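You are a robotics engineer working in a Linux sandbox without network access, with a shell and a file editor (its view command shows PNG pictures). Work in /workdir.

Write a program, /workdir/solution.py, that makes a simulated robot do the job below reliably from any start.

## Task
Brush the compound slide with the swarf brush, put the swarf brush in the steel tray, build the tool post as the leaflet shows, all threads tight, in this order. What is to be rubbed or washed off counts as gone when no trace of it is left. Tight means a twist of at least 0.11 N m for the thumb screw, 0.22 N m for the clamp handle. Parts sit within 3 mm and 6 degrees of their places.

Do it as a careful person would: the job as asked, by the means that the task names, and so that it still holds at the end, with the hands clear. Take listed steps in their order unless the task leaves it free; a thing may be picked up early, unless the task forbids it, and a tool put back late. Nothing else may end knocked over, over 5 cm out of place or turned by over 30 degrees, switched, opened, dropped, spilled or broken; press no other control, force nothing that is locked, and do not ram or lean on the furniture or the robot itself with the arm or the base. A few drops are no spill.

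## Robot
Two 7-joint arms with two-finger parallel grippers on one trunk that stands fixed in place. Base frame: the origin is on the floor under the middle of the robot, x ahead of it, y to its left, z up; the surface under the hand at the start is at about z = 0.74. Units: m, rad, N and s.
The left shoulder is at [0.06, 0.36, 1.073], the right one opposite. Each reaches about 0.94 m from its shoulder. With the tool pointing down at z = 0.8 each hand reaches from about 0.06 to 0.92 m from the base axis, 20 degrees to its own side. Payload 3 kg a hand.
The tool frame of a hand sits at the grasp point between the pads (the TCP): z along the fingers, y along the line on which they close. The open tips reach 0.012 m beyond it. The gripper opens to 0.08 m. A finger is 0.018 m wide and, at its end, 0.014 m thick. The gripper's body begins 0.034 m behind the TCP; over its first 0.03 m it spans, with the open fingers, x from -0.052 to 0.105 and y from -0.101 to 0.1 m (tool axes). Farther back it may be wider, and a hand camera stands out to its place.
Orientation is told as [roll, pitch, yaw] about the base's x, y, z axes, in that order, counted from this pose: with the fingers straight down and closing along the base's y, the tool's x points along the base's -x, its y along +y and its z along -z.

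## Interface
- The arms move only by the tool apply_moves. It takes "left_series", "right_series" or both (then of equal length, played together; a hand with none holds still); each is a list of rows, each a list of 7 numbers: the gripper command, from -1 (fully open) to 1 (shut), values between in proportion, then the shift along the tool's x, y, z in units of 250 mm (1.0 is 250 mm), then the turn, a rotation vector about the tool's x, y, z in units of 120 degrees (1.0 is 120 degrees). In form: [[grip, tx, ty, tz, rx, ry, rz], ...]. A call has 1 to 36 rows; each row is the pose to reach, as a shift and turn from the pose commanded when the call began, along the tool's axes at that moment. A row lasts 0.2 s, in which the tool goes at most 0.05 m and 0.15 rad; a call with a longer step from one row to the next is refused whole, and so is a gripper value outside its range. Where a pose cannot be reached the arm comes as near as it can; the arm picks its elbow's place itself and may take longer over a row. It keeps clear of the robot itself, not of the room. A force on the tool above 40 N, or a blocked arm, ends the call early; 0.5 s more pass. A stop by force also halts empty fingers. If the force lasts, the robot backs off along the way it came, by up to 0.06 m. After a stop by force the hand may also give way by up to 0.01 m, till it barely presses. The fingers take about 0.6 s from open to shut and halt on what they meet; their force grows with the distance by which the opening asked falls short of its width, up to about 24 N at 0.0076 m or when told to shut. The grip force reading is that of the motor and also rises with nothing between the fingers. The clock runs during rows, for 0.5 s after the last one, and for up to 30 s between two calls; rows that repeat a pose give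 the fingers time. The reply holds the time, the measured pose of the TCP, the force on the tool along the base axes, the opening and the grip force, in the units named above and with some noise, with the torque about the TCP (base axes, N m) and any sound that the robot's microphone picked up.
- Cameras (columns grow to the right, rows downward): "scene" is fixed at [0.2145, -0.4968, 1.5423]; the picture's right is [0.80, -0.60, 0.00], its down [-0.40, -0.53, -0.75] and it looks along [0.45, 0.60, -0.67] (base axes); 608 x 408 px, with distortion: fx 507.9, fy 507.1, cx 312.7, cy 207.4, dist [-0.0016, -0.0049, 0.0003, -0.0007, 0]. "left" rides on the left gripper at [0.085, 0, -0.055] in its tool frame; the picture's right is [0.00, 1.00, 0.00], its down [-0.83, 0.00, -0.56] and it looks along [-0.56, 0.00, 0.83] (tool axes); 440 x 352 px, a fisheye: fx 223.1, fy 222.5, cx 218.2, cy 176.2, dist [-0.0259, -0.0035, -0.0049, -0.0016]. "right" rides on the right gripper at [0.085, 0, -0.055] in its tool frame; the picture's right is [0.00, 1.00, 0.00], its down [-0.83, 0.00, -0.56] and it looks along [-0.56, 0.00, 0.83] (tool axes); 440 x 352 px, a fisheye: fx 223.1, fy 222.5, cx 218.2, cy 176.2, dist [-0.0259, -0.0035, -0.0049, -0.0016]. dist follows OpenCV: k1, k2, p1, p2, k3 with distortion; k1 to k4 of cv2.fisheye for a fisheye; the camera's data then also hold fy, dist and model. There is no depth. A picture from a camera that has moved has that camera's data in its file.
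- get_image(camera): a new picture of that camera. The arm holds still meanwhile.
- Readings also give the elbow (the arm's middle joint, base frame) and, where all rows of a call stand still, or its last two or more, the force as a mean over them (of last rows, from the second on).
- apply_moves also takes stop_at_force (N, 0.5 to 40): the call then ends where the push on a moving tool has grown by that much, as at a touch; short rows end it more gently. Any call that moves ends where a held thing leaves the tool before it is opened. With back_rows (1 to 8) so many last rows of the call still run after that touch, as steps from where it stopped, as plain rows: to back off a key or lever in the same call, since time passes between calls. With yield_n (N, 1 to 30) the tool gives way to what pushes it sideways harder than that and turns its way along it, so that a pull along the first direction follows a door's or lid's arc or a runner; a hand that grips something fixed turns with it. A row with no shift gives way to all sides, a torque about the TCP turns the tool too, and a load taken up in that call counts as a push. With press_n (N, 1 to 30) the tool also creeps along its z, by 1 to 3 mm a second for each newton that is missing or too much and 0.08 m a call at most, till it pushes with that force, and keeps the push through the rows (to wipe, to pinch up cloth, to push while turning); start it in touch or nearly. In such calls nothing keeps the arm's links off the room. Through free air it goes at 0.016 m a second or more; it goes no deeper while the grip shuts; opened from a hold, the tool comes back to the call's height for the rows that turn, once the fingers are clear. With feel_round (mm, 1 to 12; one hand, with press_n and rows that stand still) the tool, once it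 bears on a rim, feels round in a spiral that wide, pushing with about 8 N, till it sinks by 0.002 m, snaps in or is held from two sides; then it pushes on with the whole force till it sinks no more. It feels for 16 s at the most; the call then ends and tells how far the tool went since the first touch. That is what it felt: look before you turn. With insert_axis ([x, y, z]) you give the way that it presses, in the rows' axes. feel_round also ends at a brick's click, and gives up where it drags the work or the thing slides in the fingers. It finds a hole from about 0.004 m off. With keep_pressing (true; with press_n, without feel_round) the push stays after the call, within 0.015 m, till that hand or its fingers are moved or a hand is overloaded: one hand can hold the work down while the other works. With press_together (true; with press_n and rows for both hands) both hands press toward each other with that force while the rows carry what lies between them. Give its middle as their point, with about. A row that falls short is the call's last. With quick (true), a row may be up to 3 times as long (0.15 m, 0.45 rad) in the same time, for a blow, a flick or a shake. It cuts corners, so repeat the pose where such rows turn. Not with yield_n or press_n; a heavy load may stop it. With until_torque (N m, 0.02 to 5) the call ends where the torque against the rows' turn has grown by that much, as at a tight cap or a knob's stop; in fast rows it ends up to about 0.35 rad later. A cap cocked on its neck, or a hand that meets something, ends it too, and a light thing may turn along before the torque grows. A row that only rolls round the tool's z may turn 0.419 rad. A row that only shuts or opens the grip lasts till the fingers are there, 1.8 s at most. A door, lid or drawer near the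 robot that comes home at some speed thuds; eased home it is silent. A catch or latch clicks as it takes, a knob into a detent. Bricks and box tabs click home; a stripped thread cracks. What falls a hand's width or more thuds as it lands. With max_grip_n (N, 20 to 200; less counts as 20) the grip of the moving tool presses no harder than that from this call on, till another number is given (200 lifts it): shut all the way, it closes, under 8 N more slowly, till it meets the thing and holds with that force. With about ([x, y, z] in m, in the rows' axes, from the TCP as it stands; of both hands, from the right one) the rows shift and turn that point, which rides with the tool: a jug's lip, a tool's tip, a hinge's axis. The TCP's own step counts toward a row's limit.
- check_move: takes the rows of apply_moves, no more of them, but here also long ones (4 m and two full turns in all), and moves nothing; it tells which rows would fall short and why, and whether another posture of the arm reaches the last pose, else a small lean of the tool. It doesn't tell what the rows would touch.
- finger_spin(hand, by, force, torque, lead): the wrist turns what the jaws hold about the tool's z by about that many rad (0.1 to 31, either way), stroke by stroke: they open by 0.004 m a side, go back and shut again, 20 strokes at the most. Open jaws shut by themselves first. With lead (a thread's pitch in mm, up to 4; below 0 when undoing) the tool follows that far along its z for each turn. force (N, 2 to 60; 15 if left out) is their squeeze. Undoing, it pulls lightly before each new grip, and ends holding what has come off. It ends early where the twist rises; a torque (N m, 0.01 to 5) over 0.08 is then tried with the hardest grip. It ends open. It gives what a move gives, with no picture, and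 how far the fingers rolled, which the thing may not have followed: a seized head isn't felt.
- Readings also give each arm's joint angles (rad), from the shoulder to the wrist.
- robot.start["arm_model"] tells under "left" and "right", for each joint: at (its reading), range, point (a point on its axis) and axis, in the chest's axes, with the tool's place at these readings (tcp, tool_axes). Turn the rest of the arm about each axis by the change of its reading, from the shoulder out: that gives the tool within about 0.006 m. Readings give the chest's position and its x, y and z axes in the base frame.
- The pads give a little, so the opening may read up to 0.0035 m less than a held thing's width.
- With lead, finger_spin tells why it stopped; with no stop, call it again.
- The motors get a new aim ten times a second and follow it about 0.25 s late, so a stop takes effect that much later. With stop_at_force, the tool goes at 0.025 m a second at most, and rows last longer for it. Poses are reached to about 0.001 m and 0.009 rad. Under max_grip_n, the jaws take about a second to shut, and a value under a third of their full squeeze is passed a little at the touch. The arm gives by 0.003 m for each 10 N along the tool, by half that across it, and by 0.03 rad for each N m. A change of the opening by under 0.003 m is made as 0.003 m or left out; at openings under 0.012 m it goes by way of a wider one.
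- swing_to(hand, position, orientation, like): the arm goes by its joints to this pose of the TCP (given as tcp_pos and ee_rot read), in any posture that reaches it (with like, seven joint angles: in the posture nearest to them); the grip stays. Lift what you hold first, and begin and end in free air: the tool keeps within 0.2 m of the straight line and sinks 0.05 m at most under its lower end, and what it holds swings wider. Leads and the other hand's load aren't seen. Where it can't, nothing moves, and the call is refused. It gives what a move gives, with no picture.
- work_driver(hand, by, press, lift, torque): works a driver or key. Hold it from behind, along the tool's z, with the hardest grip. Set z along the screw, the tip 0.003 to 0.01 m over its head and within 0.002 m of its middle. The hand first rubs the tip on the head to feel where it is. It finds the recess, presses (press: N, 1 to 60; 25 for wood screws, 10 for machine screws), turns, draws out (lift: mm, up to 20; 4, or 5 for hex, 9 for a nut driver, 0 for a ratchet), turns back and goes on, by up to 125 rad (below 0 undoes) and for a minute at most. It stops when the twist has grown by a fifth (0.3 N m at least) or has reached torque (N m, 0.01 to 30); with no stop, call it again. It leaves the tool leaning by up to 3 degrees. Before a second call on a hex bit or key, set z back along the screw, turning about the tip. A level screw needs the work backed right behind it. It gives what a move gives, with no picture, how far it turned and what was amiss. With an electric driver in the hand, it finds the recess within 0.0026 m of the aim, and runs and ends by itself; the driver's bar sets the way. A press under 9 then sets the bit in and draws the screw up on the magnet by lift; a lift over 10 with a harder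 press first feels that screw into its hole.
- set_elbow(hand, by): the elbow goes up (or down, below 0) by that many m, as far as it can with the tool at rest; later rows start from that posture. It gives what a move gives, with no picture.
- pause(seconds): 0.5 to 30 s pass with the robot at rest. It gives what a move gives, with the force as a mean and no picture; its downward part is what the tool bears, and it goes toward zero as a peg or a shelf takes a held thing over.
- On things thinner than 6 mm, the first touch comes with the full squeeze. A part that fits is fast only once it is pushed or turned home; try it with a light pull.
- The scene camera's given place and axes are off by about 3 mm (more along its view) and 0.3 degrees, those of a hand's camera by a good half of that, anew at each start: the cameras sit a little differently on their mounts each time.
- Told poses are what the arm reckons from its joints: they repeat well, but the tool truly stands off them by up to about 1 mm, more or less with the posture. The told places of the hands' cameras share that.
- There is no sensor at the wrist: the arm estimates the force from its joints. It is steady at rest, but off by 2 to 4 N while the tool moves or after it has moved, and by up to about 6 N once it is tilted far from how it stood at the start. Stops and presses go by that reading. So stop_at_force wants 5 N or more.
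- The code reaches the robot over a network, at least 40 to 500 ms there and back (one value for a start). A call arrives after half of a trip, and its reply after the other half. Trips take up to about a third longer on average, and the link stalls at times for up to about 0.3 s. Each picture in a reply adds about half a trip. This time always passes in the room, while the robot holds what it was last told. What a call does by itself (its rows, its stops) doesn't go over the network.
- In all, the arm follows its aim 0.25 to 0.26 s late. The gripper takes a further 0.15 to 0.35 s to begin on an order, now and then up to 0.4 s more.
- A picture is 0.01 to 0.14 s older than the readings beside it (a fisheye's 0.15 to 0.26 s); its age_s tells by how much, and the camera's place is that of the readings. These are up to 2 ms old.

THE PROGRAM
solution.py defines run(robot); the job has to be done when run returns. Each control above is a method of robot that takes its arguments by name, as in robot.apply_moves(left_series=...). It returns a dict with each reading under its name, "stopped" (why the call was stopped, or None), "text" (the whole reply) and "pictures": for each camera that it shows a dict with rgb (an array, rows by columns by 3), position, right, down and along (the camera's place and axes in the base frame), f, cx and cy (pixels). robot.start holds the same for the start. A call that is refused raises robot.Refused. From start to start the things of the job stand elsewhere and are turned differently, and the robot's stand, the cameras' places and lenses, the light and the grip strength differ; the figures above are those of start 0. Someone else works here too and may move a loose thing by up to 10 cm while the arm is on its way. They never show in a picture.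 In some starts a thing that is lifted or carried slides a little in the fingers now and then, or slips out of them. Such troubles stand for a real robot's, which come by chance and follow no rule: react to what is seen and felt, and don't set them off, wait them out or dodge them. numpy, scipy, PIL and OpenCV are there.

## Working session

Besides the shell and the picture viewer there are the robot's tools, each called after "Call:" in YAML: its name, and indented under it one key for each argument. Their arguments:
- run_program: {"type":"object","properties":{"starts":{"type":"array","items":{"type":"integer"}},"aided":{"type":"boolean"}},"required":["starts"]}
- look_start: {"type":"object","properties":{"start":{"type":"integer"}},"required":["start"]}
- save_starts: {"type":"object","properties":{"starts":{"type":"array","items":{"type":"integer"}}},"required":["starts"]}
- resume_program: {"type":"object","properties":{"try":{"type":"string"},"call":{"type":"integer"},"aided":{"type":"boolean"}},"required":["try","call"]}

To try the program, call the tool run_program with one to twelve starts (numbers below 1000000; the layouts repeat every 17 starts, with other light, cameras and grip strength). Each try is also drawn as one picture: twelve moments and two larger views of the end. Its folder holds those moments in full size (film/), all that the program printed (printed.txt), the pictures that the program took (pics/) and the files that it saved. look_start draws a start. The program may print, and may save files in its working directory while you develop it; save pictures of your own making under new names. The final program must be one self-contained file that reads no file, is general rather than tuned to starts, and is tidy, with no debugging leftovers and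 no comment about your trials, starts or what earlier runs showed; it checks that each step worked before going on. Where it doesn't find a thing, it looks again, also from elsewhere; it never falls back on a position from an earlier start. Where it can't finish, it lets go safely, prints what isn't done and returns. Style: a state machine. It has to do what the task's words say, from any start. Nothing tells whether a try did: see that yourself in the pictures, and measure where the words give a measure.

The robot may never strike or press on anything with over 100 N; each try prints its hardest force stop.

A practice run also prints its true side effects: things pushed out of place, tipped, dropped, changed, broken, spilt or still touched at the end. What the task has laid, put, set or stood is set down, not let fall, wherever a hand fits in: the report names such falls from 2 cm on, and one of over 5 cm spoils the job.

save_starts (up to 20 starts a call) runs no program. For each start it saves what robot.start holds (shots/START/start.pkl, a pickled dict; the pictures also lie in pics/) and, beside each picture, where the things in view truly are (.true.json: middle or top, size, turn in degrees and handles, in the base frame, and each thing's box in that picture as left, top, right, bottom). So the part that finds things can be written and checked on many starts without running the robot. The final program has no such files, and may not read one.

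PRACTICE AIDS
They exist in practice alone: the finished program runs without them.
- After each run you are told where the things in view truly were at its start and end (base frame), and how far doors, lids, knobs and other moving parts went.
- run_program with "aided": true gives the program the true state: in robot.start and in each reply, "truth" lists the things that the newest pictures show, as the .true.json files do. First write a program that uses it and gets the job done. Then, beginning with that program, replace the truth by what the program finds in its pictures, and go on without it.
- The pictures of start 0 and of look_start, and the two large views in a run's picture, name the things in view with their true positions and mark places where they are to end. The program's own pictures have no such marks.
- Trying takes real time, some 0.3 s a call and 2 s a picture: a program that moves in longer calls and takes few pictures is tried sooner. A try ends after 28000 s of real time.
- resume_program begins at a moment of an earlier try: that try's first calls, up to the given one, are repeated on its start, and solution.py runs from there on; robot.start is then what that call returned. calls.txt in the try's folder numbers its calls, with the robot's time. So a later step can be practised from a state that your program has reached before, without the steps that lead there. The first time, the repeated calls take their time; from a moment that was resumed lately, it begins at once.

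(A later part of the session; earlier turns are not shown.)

View /workdir/view/a.png

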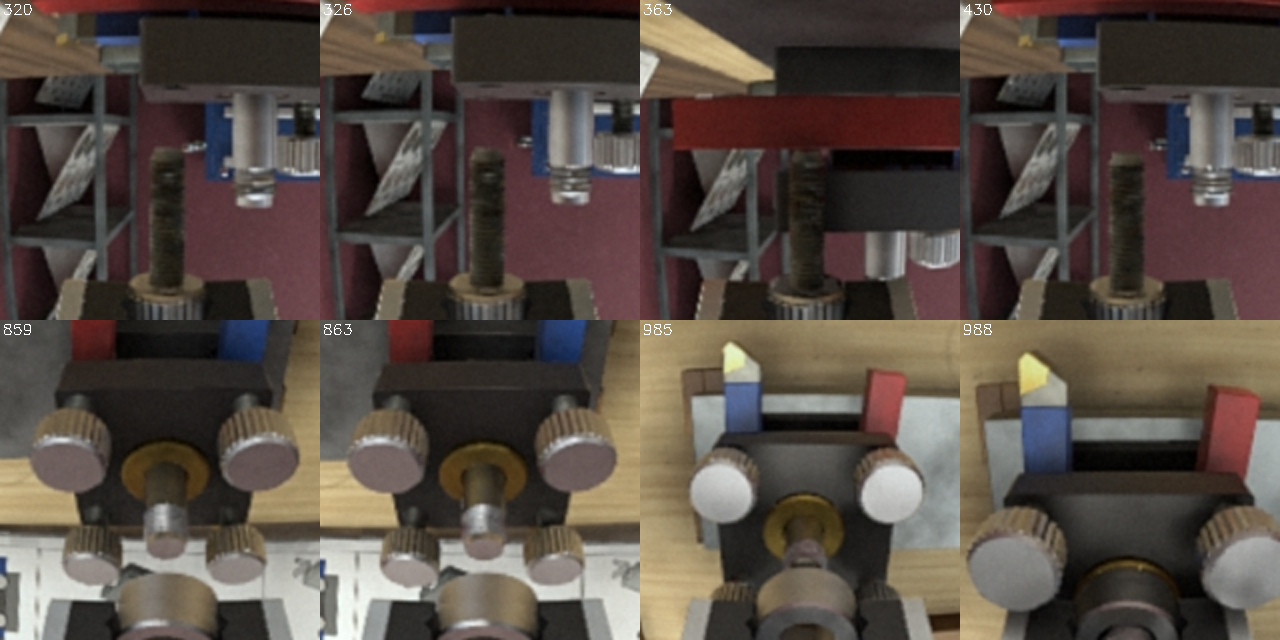

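```bash
cd /workdir; ls src; wc -l src/*; cat src/l*
```

```text
a_geometry.py
b_things.py
c_camera.py
d_fit.py
e_hand.py
f_find.py
g_arm.py
h_plan.py
i_bench.py
j_eyes.py
k_work.py
l_job.py
   237 src/a_geometry.py
   138 src/b_things.py
   150 src/c_camera.py
    91 src/d_fit.py
    34 src/e_hand.py
   300 src/f_find.py
   243 src/g_arm.py
   320 src/h_plan.py
   140 src/i_bench.py
   182 src/j_eyes.py
   395 src/k_work.py
   339 src/l_job.py
  2569 total


# ---------------------------------------------------------------- the job

class State(Enum):
    ORIENT = 'find the board'
    SURVEY = 'find the things'
    SECURE = 'stand the leaning screws in their rack'
    BRUSH = 'brush the compound slide'
    STOW = 'put the swarf brush in the tray'
    FIT = 'fit'
    ALIGN = 'align'
    SCREW_IN = 'screw in'
    TIGHTEN = 'tighten'
    RUN_DOWN = 'screw down'
    CLAMP = 'pull tight'
    INSPECT = 'inspect the tool post'
    RECOVER = 'empty the hands'
    FINISH = 'take the hands away'
    DONE = 'end'


@dataclass(eq=False)
class Step:
    state: State
    seat: Seat = None
    done: bool = False
    rounds: int = 0

    def __str__(self):
        return f'{self.state.value} the {self.seat.kind.name}' if self.seat else self.state.value


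def all_steps():
    """The job in the leaflet's order. Screwing shakes what is loose, so parts are aligned as they get clamped."""
    pin, sleeve, turret, red, blue, *screws, washer, collar, handle = SEATS
    steps = [(State.BRUSH,), (State.STOW,)] + [(State.FIT, seat) for seat in (pin, sleeve, turret, red, blue)]
    for screw, tool in itertools.zip_longest(screws, (blue, red)):
        align = [(State.ALIGN, tool)] if tool else []
        steps += align + [(State.FIT, screw), (State.SCREW_IN, screw)] + align
    steps += [(State.TIGHTEN, screw) for screw in screws] + [(State.ALIGN, turret)]
    steps += [(State.FIT, seat) for seat in (washer, collar, handle)]
    return [Step(*step) for step in steps + [(State.RUN_DOWN, handle), (State.CLAMP, handle), (State.INSPECT,)]]


class Job(Worker):
    """The state machine: each state's method does its step, checks it and names the next state."""
    TRIES = 8

    def __init__(self, robot):
        super().__init__(robot)
        self.robot = robot
        self.steps, self.secured, self.turned = all_steps(), set(), Counter()
        self.setbacks, self.chance = Counter(), np.random.default_rng(0)
        self.surveys = 0
        self.swarf = self.vantage = self.unproven = None
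        self.faults = []

    def run(self):
        state = State.ORIENT
        while state is not State.DONE:
            try:
                enter(self, state)
                state = getattr(self, state.name.lower())()
            except Setback as setback:
                print(f'{state.name.lower()}: {setback}')
                trace('SETBACK', setback)
                self.setbacks[self.stage()] += 1
                state = State.RECOVER if self.tries() <= self.TRIES + 1 else State.DONE
        undone = dict.fromkeys([str(step) for step in self.open_steps()] + self.faults)
        print('Not done: ' + '; '.join(undone) if undone else 'The job is done.')

    def open_steps(self):
        fitted = self.bench.fitted if self.bench else {}
        return [step for step in self.steps if not (step.seat in fitted if step.state is State.FIT else step.done)]

    @property
    def step(self):
        return next(iter(self.open_steps()), None)

    def stage(self):
        return self.step, len(self.secured)

    def tries(self):
        return self.setbacks[self.stage()]

    def doubt(self, *shape):
        """Chance costs, so that what has failed is not tried in just the same way again."""
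        return self.chance.uniform(0, min(self.tries(), 2), shape)

    def leaning(self):
        """The screws that lie against an edge, off which they may slip and roll away."""
        tilts = {screw: angle_between(screw.pose[:3, 2], UP) for screw in self.bench.spare(SCREW)}
        return [screw for screw, tilt in tilts.items()
                if screw not in self.secured and min(abs(tilt - rest) for rest in SCREW.rests) > 5]

    def due(self):
        if self.leaning() and len(self.secured) < 7:
            return State.SECURE
        return self.step.state if self.step else State.FINISH

    def advance(self):
        self.step.done, self.unproven = True, None
        return self.due()

    def sits(self, views):
        """Whether the views show the unproven part in its seat, as far down as it has been screwed."""
        seat, part = self.unproven
        left = max(1 - self.turned[seat] / seat.turns, 0) if seat.twist else 0
        seated = shift(z=seat.short * left) @ self.bench.seat_pose(seat)
        poses = [seated]
        if part.kind is HANDLE:
            poses = [seated @ turn('z', heading(inv(seated) @ part.pose)), on_stand(HANDLE, seated, views)[0]]
        allowed = 2.5 if part.kind in TOOLS else 1.3 if part.kind is TURRET else 0.95
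        return misfit(self.bench, part, poses, views) < allowed

    def prove(self, arm):
        """See that the unproven part sits, from where the hand is, and from either side of that if it must be."""
        seat, part = self.unproven
        above, views = arm.pose, [self.look_from(arm, arm.pose)]
        if seat in self.bench.fitted:
            self.locate(self.bench.the(seat.carrier), views)
        if not self.sits(views):
            arm.set_opening(WIDE_OPEN)
            if not self.sits(views + [self.look_from(arm, shift(z=30) @ above @ shift(y=way)) for way in (60, -60)]):
                raise Setback(f'the {part.kind.name} does not sit in its place')

    def orient(self):
        if self.tries():
            for arm in self.arms:
                self.park(arm)
        self.bench = find_bench([arm.view(None if self.tries() else self.robot.start['pictures'][arm.side]) for arm in self.arms])
        return State.SURVEY

    def survey(self):
        views = self.look_around((0, 45, -45)[self.surveys % 3])
        if not self.surveys:
            calibrate(self.bench, views, self.arms)
        if self.unproven:
            seat, part = self.unproven
            for carrier in dict.fromkeys((SLIDE, seat.carrier)):
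                track(self.bench, self.bench.the(carrier), views)
            if self.sits(nearest_views(views, self.bench.seat_pose(seat)[:3, 3], 4)):
                self.bench.fitted[seat] = part
            elif part.kind is not HANDLE:
                self.bench.fitted.pop(seat, None)
            self.unproven = None
        find_things(self.bench, views, self.arms)
        for arm in self.arms:
            arm.offset = shift(*arm.pads)
        self.surveys += 1
        return self.due()

    def secure(self):
        screw = self.leaning()[0]
        holes = self.bench.stands(screw)
        if holes and self.tries() < 3:
            self.leave(*self.bring(screw, holes[0], self.doubt))
        self.secured.add(screw)
        return self.due()

    def brush(self):
        """Sweep ever deeper until two looks in a row find no swarf, or only the slide's own pattern stays."""
        brush, slide = self.bench.the(BRUSH), self.bench.the(SLIDE)
        arm, drop = self.bring(brush, self.bench.sweep(self.bench.terrain(brush)), self.doubt)
        terrain = drop.route.terrain
        if self.swarf is None:
            points = apply(slide.pose, SWARF + [(x, y, 0.5) for x in ticks(40, 12) for y in ticks(34, 12)])
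            self.vantage = inv(slide.pose) @ arm.vantage(points, terrain)
            self.swarf = self.look_at_swarf(arm, self.vantage, terrain)
        left = [1.0]
        for deeper in DIPS:
            drop = drop.route.drop(arm)
            if drop.place is not drop.route.goal:
                raise Setback('the swarf brush has turned in the fingers')
            self.sweep(arm, drop, deeper)
            left.append(swarf_left(self.swarf, self.look_at_swarf(arm, self.vantage, terrain)))
            if max(left[-2:]) < 0.3:
                break
        if left[-1] > 0.6 or left[-2] - left[-1] > 0.3:
            raise Setback('some swarf does not come off')
        return self.advance()

    def stow(self):
        brush = self.bench.the(BRUSH)
        arm, drop = self.bring(brush, self.bench.tray_place(), self.doubt)
        self.leave(arm, drop)
        self.locate(brush, [self.look_from(arm, shift(z=70) @ arm.pose)])
        if not self.bench.in_tray(brush):
            raise Setback('the swarf brush does not lie in the tray')
        return self.advance()

    def fit(self):
        seat = self.step.seat
        parts = self.bench.spare(seat.kind)
        if not parts:
            raise Setback(f'no {seat.kind.name} is found')
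        for step in self.steps:
            step.done &= step.seat is not seat
        part = parts[self.tries() // 2 % len(parts)]
        arm, drop = self.bring(part, self.bench.goal(seat), self.doubt)
        self.unproven, self.turned[seat] = (seat, part), drop.run / 360
        self.let_go(arm, drop.opening)
        self.prove(arm)
        self.bench.fitted[seat], self.unproven = part, None
        return self.due()

    def align(self):
        """See that a part lies well within its place; if not, ease off any screw that clamps it and slide it there."""
        step, seat = self.step, self.step.seat
        part, views = self.bench.fitted[seat], self.look_at_post()
        if seat.carrier is TURRET:
            self.locate(self.bench.the(TURRET), views)
        clamping = [other for other in self.steps
                    if other.state is State.SCREW_IN and other.done and other.seat.pose[0, 3] == seat.pose[0, 3]]
        off = misfit(self.bench, part, [self.bench.seat_pose(seat)], views)
        if off < min(0.45 + 0.1 * (step.rounds + len(clamping)), 1):
            return self.advance()
        step.rounds += 1
        if np.isinf(off) or step.rounds % 8 == 0:
            self.unproven = (seat, part) if part.kind in TOOLS and not clamping else None
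            raise Setback(f'the {part.kind.name} does not stay in its place')
        for other in clamping:
            other.done = False
            self.wind(other.seat, other.seat.turns - 0.35)
        self.nudge(part, self.bench.seat_pose(seat), self.doubt)
        return self.due()

    def wind(self, seat, turns):
        """Turn a screw in or out till it has had so many turns; returns the arm."""
        screw = self.bench.fitted[seat]
        pick, run = self.reach_fitted(screw, self.doubt, threaded=True)
        while abs(way := np.clip(360 * (turns - self.turned[seat]), -run, run)) > 10:
            self.grip_anew(pick, screw, max(-way, 0))
            self.stroke(pick.arm, screw.place, way)
            self.turned[seat] += (way - 2) / 360
        self.turned[seat] = min(self.turned[seat], seat.turns)
        self.let_go(pick.arm, pick.opening)
        return pick.arm

    def screw_in(self):
        """Give a screw all its turns and a little more."""
        seat = self.step.seat
        screw = self.bench.fitted[seat]
        self.unproven, screw.pose = (seat, screw), shift(z=self.bench.seat_pose(seat)[2, 3] + 2 - screw.place[2]) @ screw.pose
        self.prove(self.wind(seat, seat.turns + 1 / 6))
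        return self.advance()

    def tighten(self):
        """Turn a screw until a stroke is resisted at once with the twist, and then snatch it round some more."""
        seat = self.step.seat
        screw = self.bench.fitted[seat]
        pick, run = self.reach_fitted(screw, self.doubt, threaded=True)
        for _ in range(8):
            self.grip_anew(pick, screw)
            if self.stroke(pick.arm, screw.place, run, seat.twist) < 26:
                break
        else:
            self.faults.append(str(self.step))
        for _ in range(7):
            self.grip_anew(pick, screw, snatch=min(run, 90))
        self.let_go(pick.arm, pick.opening)
        self.locate(self.bench.the(TURRET), [self.look_from(pick.arm, pick.arm.pose)])
        return self.advance()

    def overturn(self, seat):
        """The angle by which a threaded part has come past its last full turn."""
        return 360 * (self.turned[seat] - seat.turns)

    def count_turn(self, pick):
        """Let go of the handle and see how far it has come round with the hand; returns that angle."""
        seat, handle = self.unproven
        before = handle.pose
        handle.pose = before @ turn('z', -clockwise(pick.hand[:3, 1], pick.arm.pose[:3, 1]))
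        self.let_go(pick.arm, pick.opening)
        self.prove(pick.arm)
        angle = clockwise(before[:3, 0], handle.pose[:3, 0])
        self.turned[seat] += angle / 360
        trace('turned', angle, 'past', self.overturn(seat))
        return angle

    def run_down(self):
        """Turn the handle by its hub until it has had its turns or no longer follows the fingers."""
        seat = self.step.seat
        handle = self.bench.fitted[seat]
        self.unproven = seat, handle
        while (left := 25 - self.overturn(seat)) > 15:
            pick, run = self.reach_fitted(handle, self.doubt, threaded=True)
            self.grip_anew(pick, handle)
            self.stroke(pick.arm, handle.place, min(run, left), pace=12)
            if self.count_turn(pick) < 10:
                break
        return self.advance()

    def clamp(self):
        """Push the lever on until it is well past its last turn, or goes no further, and takes more than the twist."""
        seat = self.step.seat
        handle = self.bench.fitted[seat]
        self.unproven = seat, handle
        for _ in range(20):
            pick, run = self.reach_fitted(handle, self.doubt, threaded=True, by=LEVER)
            twist = self.push_lever(pick, handle, np.clip(CLAMPING_TURN + 9 - self.overturn(seat), 12, run))
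            if (self.count_turn(pick) < 1.5 or self.overturn(seat) > CLAMPING_TURN) and twist > seat.twist:
                return self.advance()
        raise Setback('the clamp handle does not get tight')

    def inspect(self):
        """See that the later steps have left the earlier parts in their places."""
        views = self.look_at_post()
        self.locate(self.bench.the(SLIDE), views)
        for seat, part in self.bench.fitted.items():
            if TURRET in (seat.kind, seat.carrier) and misfit(self.bench, part, [self.bench.seat_pose(seat)], views) > 1:
                self.faults.append(f'keep the {part.kind.name} in its place')
        return self.advance()

    def recover(self):
        """Empty the hands and take them off the work."""
        for arm in self.out:
            arm.rest()
            holding = arm.asked == 0 and arm.opening > 1
            if holding and arm.load and arm.load not in (self.unproven or ()):
                self.put_away(arm, self.doubt)
            elif holding:
                self.let_go(arm, arm.opening + 5)
            elif self.bench:
                self.lose_load(arm)
                arm.feel(arm.pose @ shift(z=-BACK_OFF), 5, 15)
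        if self.tries() >= self.TRIES:
            return State.FINISH
        return State.SURVEY if self.bench else State.ORIENT

    def finish(self):
        for arm in self.arms:
            self.park(arm)
        return State.DONE


def run(robot):
    Job(robot).run()
```

```bash
cd /workdir; cat src/k*
```

```text
# ---------------------------------------------------------------- taking, placing and turning

SURVEY_LANES = {'left': (260, 130, 0), 'right': (-390, -260, -130)}
PITCH, MOST_TWIST, LEVER_FORCE, CLAMPING_TURN = 1.5, 0.6, 12, 48
# Where else to try when a part lands on a rim: along the line of sight, which is less sure, and across it.
PECKS = np.array(sorted(((1.15 * (x + y % 2 / 2), y) for x in range(-6, 7) for y in range(-3, 4)),
                        key=lambda at: np.hypot(at[0], 1.4 * at[1]))[1:61])
# What tilts in the fingers once it has landed on a rim, and is then best laid down flat.
FLIMSY = (WASHER,)
# How far from the board's middle a thing that slips from the fingers is still safe from the table's edge.
INLAND = np.array([95, 330])


def spiral(hand, middle, angle, pitch=0.0, pace=21):
    """Poses that turn the hand clockwise about the vertical through a point, sinking by the pitch for each turn."""
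    angles = np.linspace(0, angle, int(abs(angle) // (pace if hand[2, 2] < -0.9999 else min(pace, 8))) + 2)[1:]
    return [shift(z=-pitch * part / 360) @ twirled(hand, middle, -part) for part in angles]


def clockwise(first, second):
    """The angle, from -90 on, by which the second direction lies clockwise of the first when seen from above."""
    return (np.degrees(np.arctan2(first[1], first[0]) - np.arctan2(second[1], second[0])) + 90) % 360 - 90


class Worker:
    """Works on the bench with one arm at a time, while the other one waits aside."""

    def __init__(self, robot):
        self.arms = [Arm(robot, 'left'), Arm(robot, 'right')]
        self.out, self.bench = list(self.arms), None

    def park(self, arm):
        if arm in self.out:
            terrain = self.bench.terrain(arm.load) if self.bench else Terrain(arm.pose[:3, 3], [])
            arm.travel(shift(470, 500 if arm.side == 'left' else -500, 1060) @ DOWN, terrain, 60)
            self.out.remove(arm)

    def use(self, arm):
        for other in self.arms:
            if other is not arm:
                self.park(other)
        self.out = [arm]

    def look(self, arm):
        view = arm.view()
        view.expect(self.bench.scene())
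        return view

    def look_from(self, arm, pose):
        """A view from this pose, or from one higher up and nearer the shoulder where that is needed."""
        inward, terrain = unit((arm.chain.points[0] - pose[:3, 3]) * (1, 1, 0)), self.bench.terrain()
        poses = np.array([arm.raised(shift(*inward * way) @ pose, terrain) for way in range(0, 200, 20)])
        arm.travel(poses[np.argmin(arm.chain.solve(poses)[1] + 0.25 * np.arange(len(poses)))], terrain, 60)
        return self.look(arm)

    def look_around(self, aside):
        """Views of the whole bench from its near and from its far side, with their lanes shifted aside."""
        views = []
        for arm in sorted(self.arms, key=lambda arm: arm not in self.out):
            self.use(arm)
            arm.set_opening(WIDE_OPEN)
            lanes = SURVEY_LANES[arm.side]
            poses = [shift(-85, y + aside, 135) @ DOWN for y in lanes]
            poses += [shift(17, y + aside, 130) @ turn('y', -15) @ turn('z', 180) @ DOWN for y in lanes[::-1]]
            views += [self.look_from(arm, self.bench.board.pose @ pose) for pose in poses]
        return views

    def look_over(self, arm, hand):
        """Views of what is before the hand at this pose: from above on either side, and from close by."""
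        side = np.sign(dot(hand[:3, 1], arm.pose[:3, 3] - hand[:3, 3]) + 1e-9)
        poses = [shift(z=80) @ hand @ shift(y=80 * way) for way in (side, -side)]
        return [self.look_from(arm, pose) for pose in poses + [shift(z=25) @ hand @ shift(z=-BACK_OFF)]]

    def locate(self, thing, views):
        if not confirm(self.bench, thing, views):
            raise Setback(f'the {thing.kind.name} is no longer where it was')

    def close_in(self, thing, route):
        """Look at the thing closely, following it if it lies otherwise than was thought; returns the pick."""
        views, sure = [], False
        while (pick := route.pick(thing)) and not sure and len(views) < 9:
            self.use(pick.arm)
            pick.arm.set_opening(max(pick.opening, 40))
            views += self.look_over(pick.arm, pick.hand)
            sure = confirm(self.bench, thing, views[-3:])
            if not sure and not find_nearby(self.bench, thing, views):
                break
        if pick and sure:
            return pick
        self.bench.things.remove(thing)
        self.bench.mirages.append(thing)
        raise Setback(f'the {thing.kind.name} ' + ('is not where it was seen' if pick else 'cannot be got at'))

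    def take(self, thing, route):
        """Grip the thing and lift it clear; returns the arm that holds it."""
        pick = self.close_in(thing, route)
        arm = pick.arm
        self.reach(arm, pick.hand, pick.opening)
        if pick.drag is not None:
            self.drag(arm, thing, pick.drag)
            raise Setback(f'the {thing.kind.name} had to be drawn into the open')
        arm.set_opening(0)
        trace('grip', thing.kind.name, arm.opening, 'for', pick.width, arm.force)
        missed = point_in(inv(arm.pose), pick.hand[:3, 3]) * (1, 0, 1)
        arm.square = arm.holds(pick.width)
        askew = arm.opening > 3 and abs(arm.opening - pick.width) < 8
        if not (arm.square or askew and arm.feel(shift(z=6) @ arm.pose, 2, 16)):
            raise Setback(f'the {thing.kind.name} is not between the fingers as meant')
        arm.load, arm.width = thing, pick.width if arm.square else arm.opening + 1
        arm.hold = arm.grasped = shift(*missed) @ pick.hold
        self.lift(arm, route.terrain)
        self.feel_load(arm)
        return arm

    def lift(self, arm, terrain):
        """Raise the load clear of everything; from near the table's edge it goes in over the board on its way up."""
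        board, start = self.bench.board.pose, shift(z=12) @ arm.pose
        place = point_in(inv(board), arm.load.place)[:2]
        inward, shares = board[:3, :2] @ (place.clip(-INLAND, INLAND) - place), np.arange(0, 1, 0.1)
        needed = arm.clear_heights(np.array([shift(*inward * share) @ start for share in shares]), terrain, 4) - start[2, 3]
        end = arm.raised(shift(*inward) @ start, terrain, max(needed.max(), 8))
        rise = ((needed - shares * (end - start)[2, 3]) / (1 - shares)).max()
        arm.move(shift(z=max(rise, 0)) @ start, end, stride=12, slack=20)

    def drag(self, arm, thing, way):
        """Press the shut fingertips lightly on a thing and draw it along."""
        arm.feel(shift(z=-12) @ arm.pose, 0.7)
        pressed = shift(z=-1.5) @ arm.pose
        arm.play([pressed] * 2 + between(pressed, shift(*way) @ pressed, 3), stop_at_force=3 * TOUCH)
        trace('dragged', arm.stopped, (arm.pose - pressed)[:3, 3], arm.force)
        thing.pose = shift(*way) @ thing.pose
        self.let_go(arm, 0)

    def reach(self, arm, hand, opening):
        """Bring the opened fingers in along their length."""
        self.use(arm)
        before, terrain = hand @ shift(z=-BACK_OFF), self.bench.terrain()
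        arm.set_opening(opening)
        arm.travel(arm.raised(before, terrain), terrain, 20)
        arm.move(before, stride=20)
        arm.feel(hand, 3, TOUCH + 2)
        trace('reached', arm.stopped or '', point_in(inv(arm.pose), hand[:3, 3]))
        if arm.short_of(hand) > 2.5:
            raise Setback('the fingers do not get round the thing')

    @staticmethod
    def feel_load(arm):
        if abs(arm.opening + 1 - arm.width) > 4:
            raise Setback(f'the {arm.load.kind.name} has slipped in the fingers')

    def check_load(self, arm):
        """Make sure that the load is still held, and see how; returns the view."""
        self.feel_load(arm)
        view = self.look(arm)
        check_hold(self.bench, arm, view)
        return view

    def carry(self, arm, route):
        """Bring the load over the place where it is best put, and make sure of both; returns the drop."""
        def hand():
            return shift(*drop.place.anchor.pose[:3, :3] @ drop.place.aside) @ drop.pose @ inv(arm.hold)

        drop = route.drop(arm)
        for _ in range(4):
            planned = hand()
            arm.travel(arm.raised(planned, route.terrain), route.terrain, 20)
            view = self.check_load(arm)
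            if drop.place.anchor is not self.bench.board:
                self.locate(drop.place.anchor, [view])
            change = step_between(planned, hand())
            if norm(change[:3]) < 3 and norm(change[3:]) < 0.08:
                return drop
            drop = route.drop(arm)
        raise Setback(f'the {arm.load.kind.name} does not keep still in the fingers')

    def bring(self, thing, goal, doubt):
        """Take a thing to its goal, by way of stops if need be; returns the arm, which still holds it, and the drop."""
        for _ in range(4):
            terrain = self.bench.terrain(thing)
            route = Route(thing.kind, goal, self.bench.stops(thing, terrain), terrain, self.arms, doubt)
            arm = next((arm for arm in self.arms if arm.load is thing), None) or self.take(thing, route)
            drop = self.deliver(arm, route)
            if drop.place is goal:
                return arm, drop
            self.leave(arm, drop)
        raise Setback(f'no hold is found to bring the {thing.kind.name} to its place')

    def deliver(self, arm, route):
        """Carry the load on and, unless it is to work there, let it down; if it misses at first, look once more."""
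        drop = self.carry(arm, route)
        if not drop.place.reaches and not self.lower(arm, drop, insist=False):
            drop = self.carry(arm, route)
            self.lower(arm, drop, insist=True)
        return drop

    def lower(self, arm, drop, insist):
        """Let the load down until it bears at its place, feeling for the way in where it catches above that.

        Unless told to insist, it gives up, and tells so, if the load lands on the first rim.
        """
        place, goal = drop.place, drop.pose @ inv(arm.hold)
        start, free = shift(*place.anchor.pose[:3, :3] @ place.aside) @ goal, max(place.catches, default=8) + 7
        arm.move(*(shift(z=height) @ start for height in (max(arm.pose[2, 3] - goal[2, 3], free), free + 12, free)))
        if any(place.aside):
            self.slide_in(arm, shift(z=2.5) @ start, shift(z=2.5) @ goal)
        across = unit(goal[:3, 1] * (1, 1, 0))
        pecks = PECKS[:12] if arm.load.kind in FLIMSY else PECKS
        shifts = iter([shift(*aside) for aside in pecks @ [np.cross(across, UP), across]])
        twirls = iter([twirled(np.eye(4), drop.pose[:3, 3], way * angle) for angle in (2, 4, 6, 8) for way in (1, -1)])
        aim, jams, home = goal, 0, drop.lift + (3.5 if place.catches else 15)
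        while (height := self.sink(arm, aim, place.catches)) > home or drop.run and not self.thread_on(arm, drop.run):
            rims = [catch for catch in place.catches if -6 < height - catch < (np.inf if catch == place.catches[0] else 3)]
            if rims and rims[0] == place.catches[0] and not insist:
                return False
            if rims:
                changes = twirls if place.keyed and rims[0] == place.catches[-1] else shifts
                aim = self.peck(arm, (change @ goal for change in changes), height)
            elif place.catches and (jams := jams + 1) < 5:
                arm.feel(shift(z=max(height - 8, -2)) @ aim, 0.7, 2 * TOUCH)
                trace('pushed', (arm.pose - aim)[:3, 3], arm.force)
            else:
                raise Setback(f'the {arm.load.kind.name} does not go down to its place')
        if place.catches and not drop.run:
            self.check_load(arm)
            off, tilt = norm(arm.load.place - drop.pose[:3, 3]), angle_between(arm.load.pose[:3, 2], drop.pose[:3, 2])
            if off > drop.lift + 7 or tilt > 20:
                raise Setback(f'the {arm.load.kind.name} has given way in the fingers')
        return True

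    @staticmethod
    def slide_in(arm, start, end):
        arm.feel(start, 4)
        arm.feel(end, 1.5)
        trace('slid in', arm.stopped, (arm.pose - end)[:3, 3], arm.force)
        if arm.short_of(end) > 2.5:
            raise Setback(f'the {arm.load.kind.name} does not go into its slot')

    @staticmethod
    def sink(arm, aim, catches):
        """Go down, slowest past the catches, until the load bears or is past the aim; returns the height over that."""
        heights = [arm.pose[2, 3] - aim[2, 3]]
        while heights[-1] > -4:
            heights.append(heights[-1] - (0.7 if any(-3 < heights[-1] - catch < 5 for catch in (*catches, 0)) else 2.2))
        arm.play([shift(z=height) @ aim for height in heights + heights[-1:]], stop_at_force=TOUCH)
        trace('sank', (arm.stopped or 'free')[:18], (arm.pose - aim)[:3, 3], arm.force, arm.opening)
        return arm.pose[2, 3] - aim[2, 3]

    @staticmethod
    def peck(arm, aims, height):
        """Try the aims gently in turn, from a rim at this height; returns the first at which the load goes in."""
        for aim in aims:
            lifted = shift(z=aim[2, 3] + height + 2 - arm.pose[2, 3]) @ arm.pose
            poses = [lifted] * 2 + [shift(z=height + above) @ aim for above in (2, 2, 0.5, -1, -2.2, -2.2)]
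            arm.play(poses, stop_at_force=3 * TOUCH)
            trace('peck', (arm.pose - aim)[:3, 3] - height * UP, arm.force, arm.stopped)
            if arm.pose[2, 3] - aim[2, 3] < height - 1.6:
                return aim
        raise Setback(f'the {arm.load.kind.name} does not find its way in')

    def thread_on(self, arm, run):
        """Turn the load by the run, and tell whether it then withstands a light pull; if not, turn it back."""
        start, middle = arm.pose, arm.load.place
        self.stroke(arm, middle, run)
        lifted = shift(z=5) @ arm.pose
        caught = not arm.feel(lifted, 0.7) and arm.short_of(lifted) > 2.5
        trace('pulled', caught, arm.short_of(lifted), arm.force)
        if not caught:
            arm.move(lifted, shift(z=5) @ start)
        return caught

    @staticmethod
    def let_go(arm, opening):
        arm.set_opening(opening)
        arm.load = None
        arm.move(arm.pose @ shift(z=-BACK_OFF), stride=10, slack=10)

    def leave(self, arm, drop):
        thing = arm.load
        self.let_go(arm, drop.opening)
        thing.pose = drop.pose

    def lose_load(self, arm):
        """Reckon that what the hand held has fallen straight down, which is where to look for it first."""
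        thing, arm.load = arm.load, None
        if thing:
            thing.pose = min(thing.pose, self.bench.terrain(thing).settled(thing.kind, thing.pose[None])[0],
                             key=lambda pose: pose[2, 3])

    def put_away(self, arm, doubt):
        """Set the load down at a stop, or, if it is not held as it should be, by touch on a bare spot."""
        thing, terrain = arm.load, self.bench.terrain(arm.load)
        arm.move(arm.raised(arm.pose, terrain, 10), stride=10, slack=30)
        stops = (self.bench.clearings(thing.kind, terrain) if thing.kind in FLIMSY else []) + self.bench.stops(thing, terrain)
        try:
            self.feel_load(arm)
            self.leave(arm, self.deliver(arm, Route(thing.kind, stops[0], stops[1:], terrain, self.arms, doubt)))
        except Setback:
            spots = apply(self.bench.board.pose, self.bench.bare_spots(terrain))
            spot = min(spots, key=lambda spot: norm(spot - arm.chain.points[0]))
            hand = shift(*spot) @ turn('z', heading(arm.pose @ DOWN)) @ DOWN
            arm.travel(arm.raised(hand, terrain, 60), terrain, 20)
            arm.feel(hand, 2.5)
            self.let_go(arm, arm.opening + 12)

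    def look_at_swarf(self, arm, vantage, terrain):
        slide = self.bench.the(SLIDE)
        arm.travel(arm.raised(slide.pose @ vantage, terrain), terrain, 60)
        view = self.check_load(arm)
        self.locate(slide, [view])
        view.expect(self.bench.scene())
        return swarf_grain(slide, view)

    @staticmethod
    def sweep(arm, drop, deeper):
        """One bout of strokes to and fro over the swarf."""
        slide, terrain = drop.place.anchor, drop.route.terrain
        middle = shift(z=drop.lift - deeper) @ drop.local @ inv(arm.hold)
        arm.travel(arm.raised(slide.pose @ middle, terrain), terrain, 20)
        arm.move(slide.pose @ middle, stride=10, slack=10)
        arm.move(*[slide.pose @ shift(*corner) @ middle for corner in [*STROKES, (0, 0)]], stride=16, slack=10)
        arm.move(shift(z=40) @ arm.pose, stride=16, slack=20)

    def reach_fitted(self, part, doubt, threaded=False, by=None):
        """Bring the fingers round a part that is fitted; returns the pick, and how far the part can be turned then."""
        grasps = grasps_of(by or part.kind)
        upright = np.flatnonzero((grasps.poses[:, 2, 2] < -0.78) & (grasps.widths == grasps.widths[0]))
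        firm = upright[np.argsort(grasps.costs[upright])[:700]]
        grasps = Grasps(grasps.poses[firm], grasps.widths[firm], grasps.costs[firm])
        place = Place(part, SPINS if threaded else symmetries(part.kind), threaded=threaded)
        table = Table(place, grasps, self.bench.terrain(part), self.arms)
        costs = table.costs[..., :len(symmetries(part.kind))] + (grasps.costs + doubt(*table.costs.shape[:2]))[..., None]
        costs += [[[2 * (arm not in self.out)]] for arm in self.arms]
        cost, index = cheapest(costs)
        if np.isinf(cost):
            raise Setback(f'no way is found to grip the {part.kind.name}')
        opening = np.roll(table.openings[index[1]], -index[2])[:table.runs[index] + 1].min()
        trace('plan stroke', self.arms[index[0]].side, cost, 'tilt', angle_between(table.hands[index[1:]][:3, 2], -UP), 'run', 15 * table.runs[index], 'opening', opening, grasps.poses[index[1]][:3, 3], heading(grasps.poses[index[1]]))
        pick = Pick(self.arms[index[0]], table.hands[index[1:]], opening, inv(grasps.poses[index[1]]), grasps.widths[0])
        self.reach(pick.arm, pick.hand, pick.opening)
        return pick, 15 * table.runs[index]

    @staticmethod
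    def grip_anew(pick, part, angle=0.0, snatch=0.0):
        """Take the opened fingers round a part to this angle from the pick, and shut them.

        With a snatch they shut while the hand is already turning on by that much, which bites harder than a steady grip.
        """
        arm, start = pick.arm, twirled(pick.hand, part.place, -angle)
        here = arm.aim @ arm.offset
        turned = clockwise(pick.hand[:3, 1], here[:3, 1]) - angle
        back = [here, here, *spiral(start, part.place, turned)[::-1], start]
        onward = spiral(start, part.place, snatch, pace=max(snatch / 6.5, 1))
        arm.follow(back + onward, 4, [pick.opening] * len(back) + [0])
        trace('grip', part.kind.name, arm.opening, arm.force)
        if not arm.holds(pick.width):
            raise Setback(f'the {part.kind.name} is not between the fingers as meant')

    @staticmethod
    def stroke(arm, middle, run, twist=MOST_TWIST, pace=21):
        """Turn the hand about a point by the run, or until it is resisted with the twist; returns the angle."""
        start = arm.pose
        arm.play(spiral(start, middle, run, PITCH, pace), until_torque=twist)
        trace('stroke', twist, run, clockwise(start[:3, 1], arm.pose[:3, 1]), 'force', arm.force, 'STOP' if arm.stopped else '')
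        return clockwise(start[:3, 1], arm.pose[:3, 1])

    @staticmethod
    def push_lever(pick, handle, angle):
        """Push the handle's ball on by the angle with one finger; returns the twist (N m) that this took.

        The force readings hold only while the arm rests, so the push is told from how they change as the fingers open.
        """
        arm = pick.arm
        arm.set_opening(pick.width)
        free = arm.play(spiral(arm.aim @ arm.offset, handle.place, angle, PITCH, 1.5), stop_at_force=LEVER_FORCE)
        pushing = arm.force
        arm.set_opening(pick.opening)
        lever = (arm.pose[:3, 3] - handle.place) / 1000
        trace('lever', free, clockwise(pick.hand[:3, 1], arm.pose[:3, 1]), 'twist', np.cross(lever, pushing - arm.force)[2], pushing, arm.force)
        return np.cross(lever, pushing - arm.force)[2] if free else norm(lever[:2]) * (LEVER_FORCE - 4)

    def nudge(self, part, pose, doubt):
        """Grip a fitted part and slide it the little way to this pose."""
        pick, _ = self.reach_fitted(part, doubt)
        self.grip_anew(pick, part)
        pick.arm.feel(pose @ inv(part.pose) @ pick.hand, 1, 2 * TOUCH)
        self.bench.move(part, pose)
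        self.let_go(pick.arm, pick.opening)

    def look_at_post(self):
        """Views of the tool post from the near side, by the arm that is at work."""
        arm, middle = self.out[0], self.bench.the(TURRET).place
        arm.set_opening(WIDE_OPEN)
        return [self.look_from(arm, shift(*middle + (-30, way, 110)) @ turn('z', -way / 2) @ DOWN) for way in (70, 0, -70)]
```

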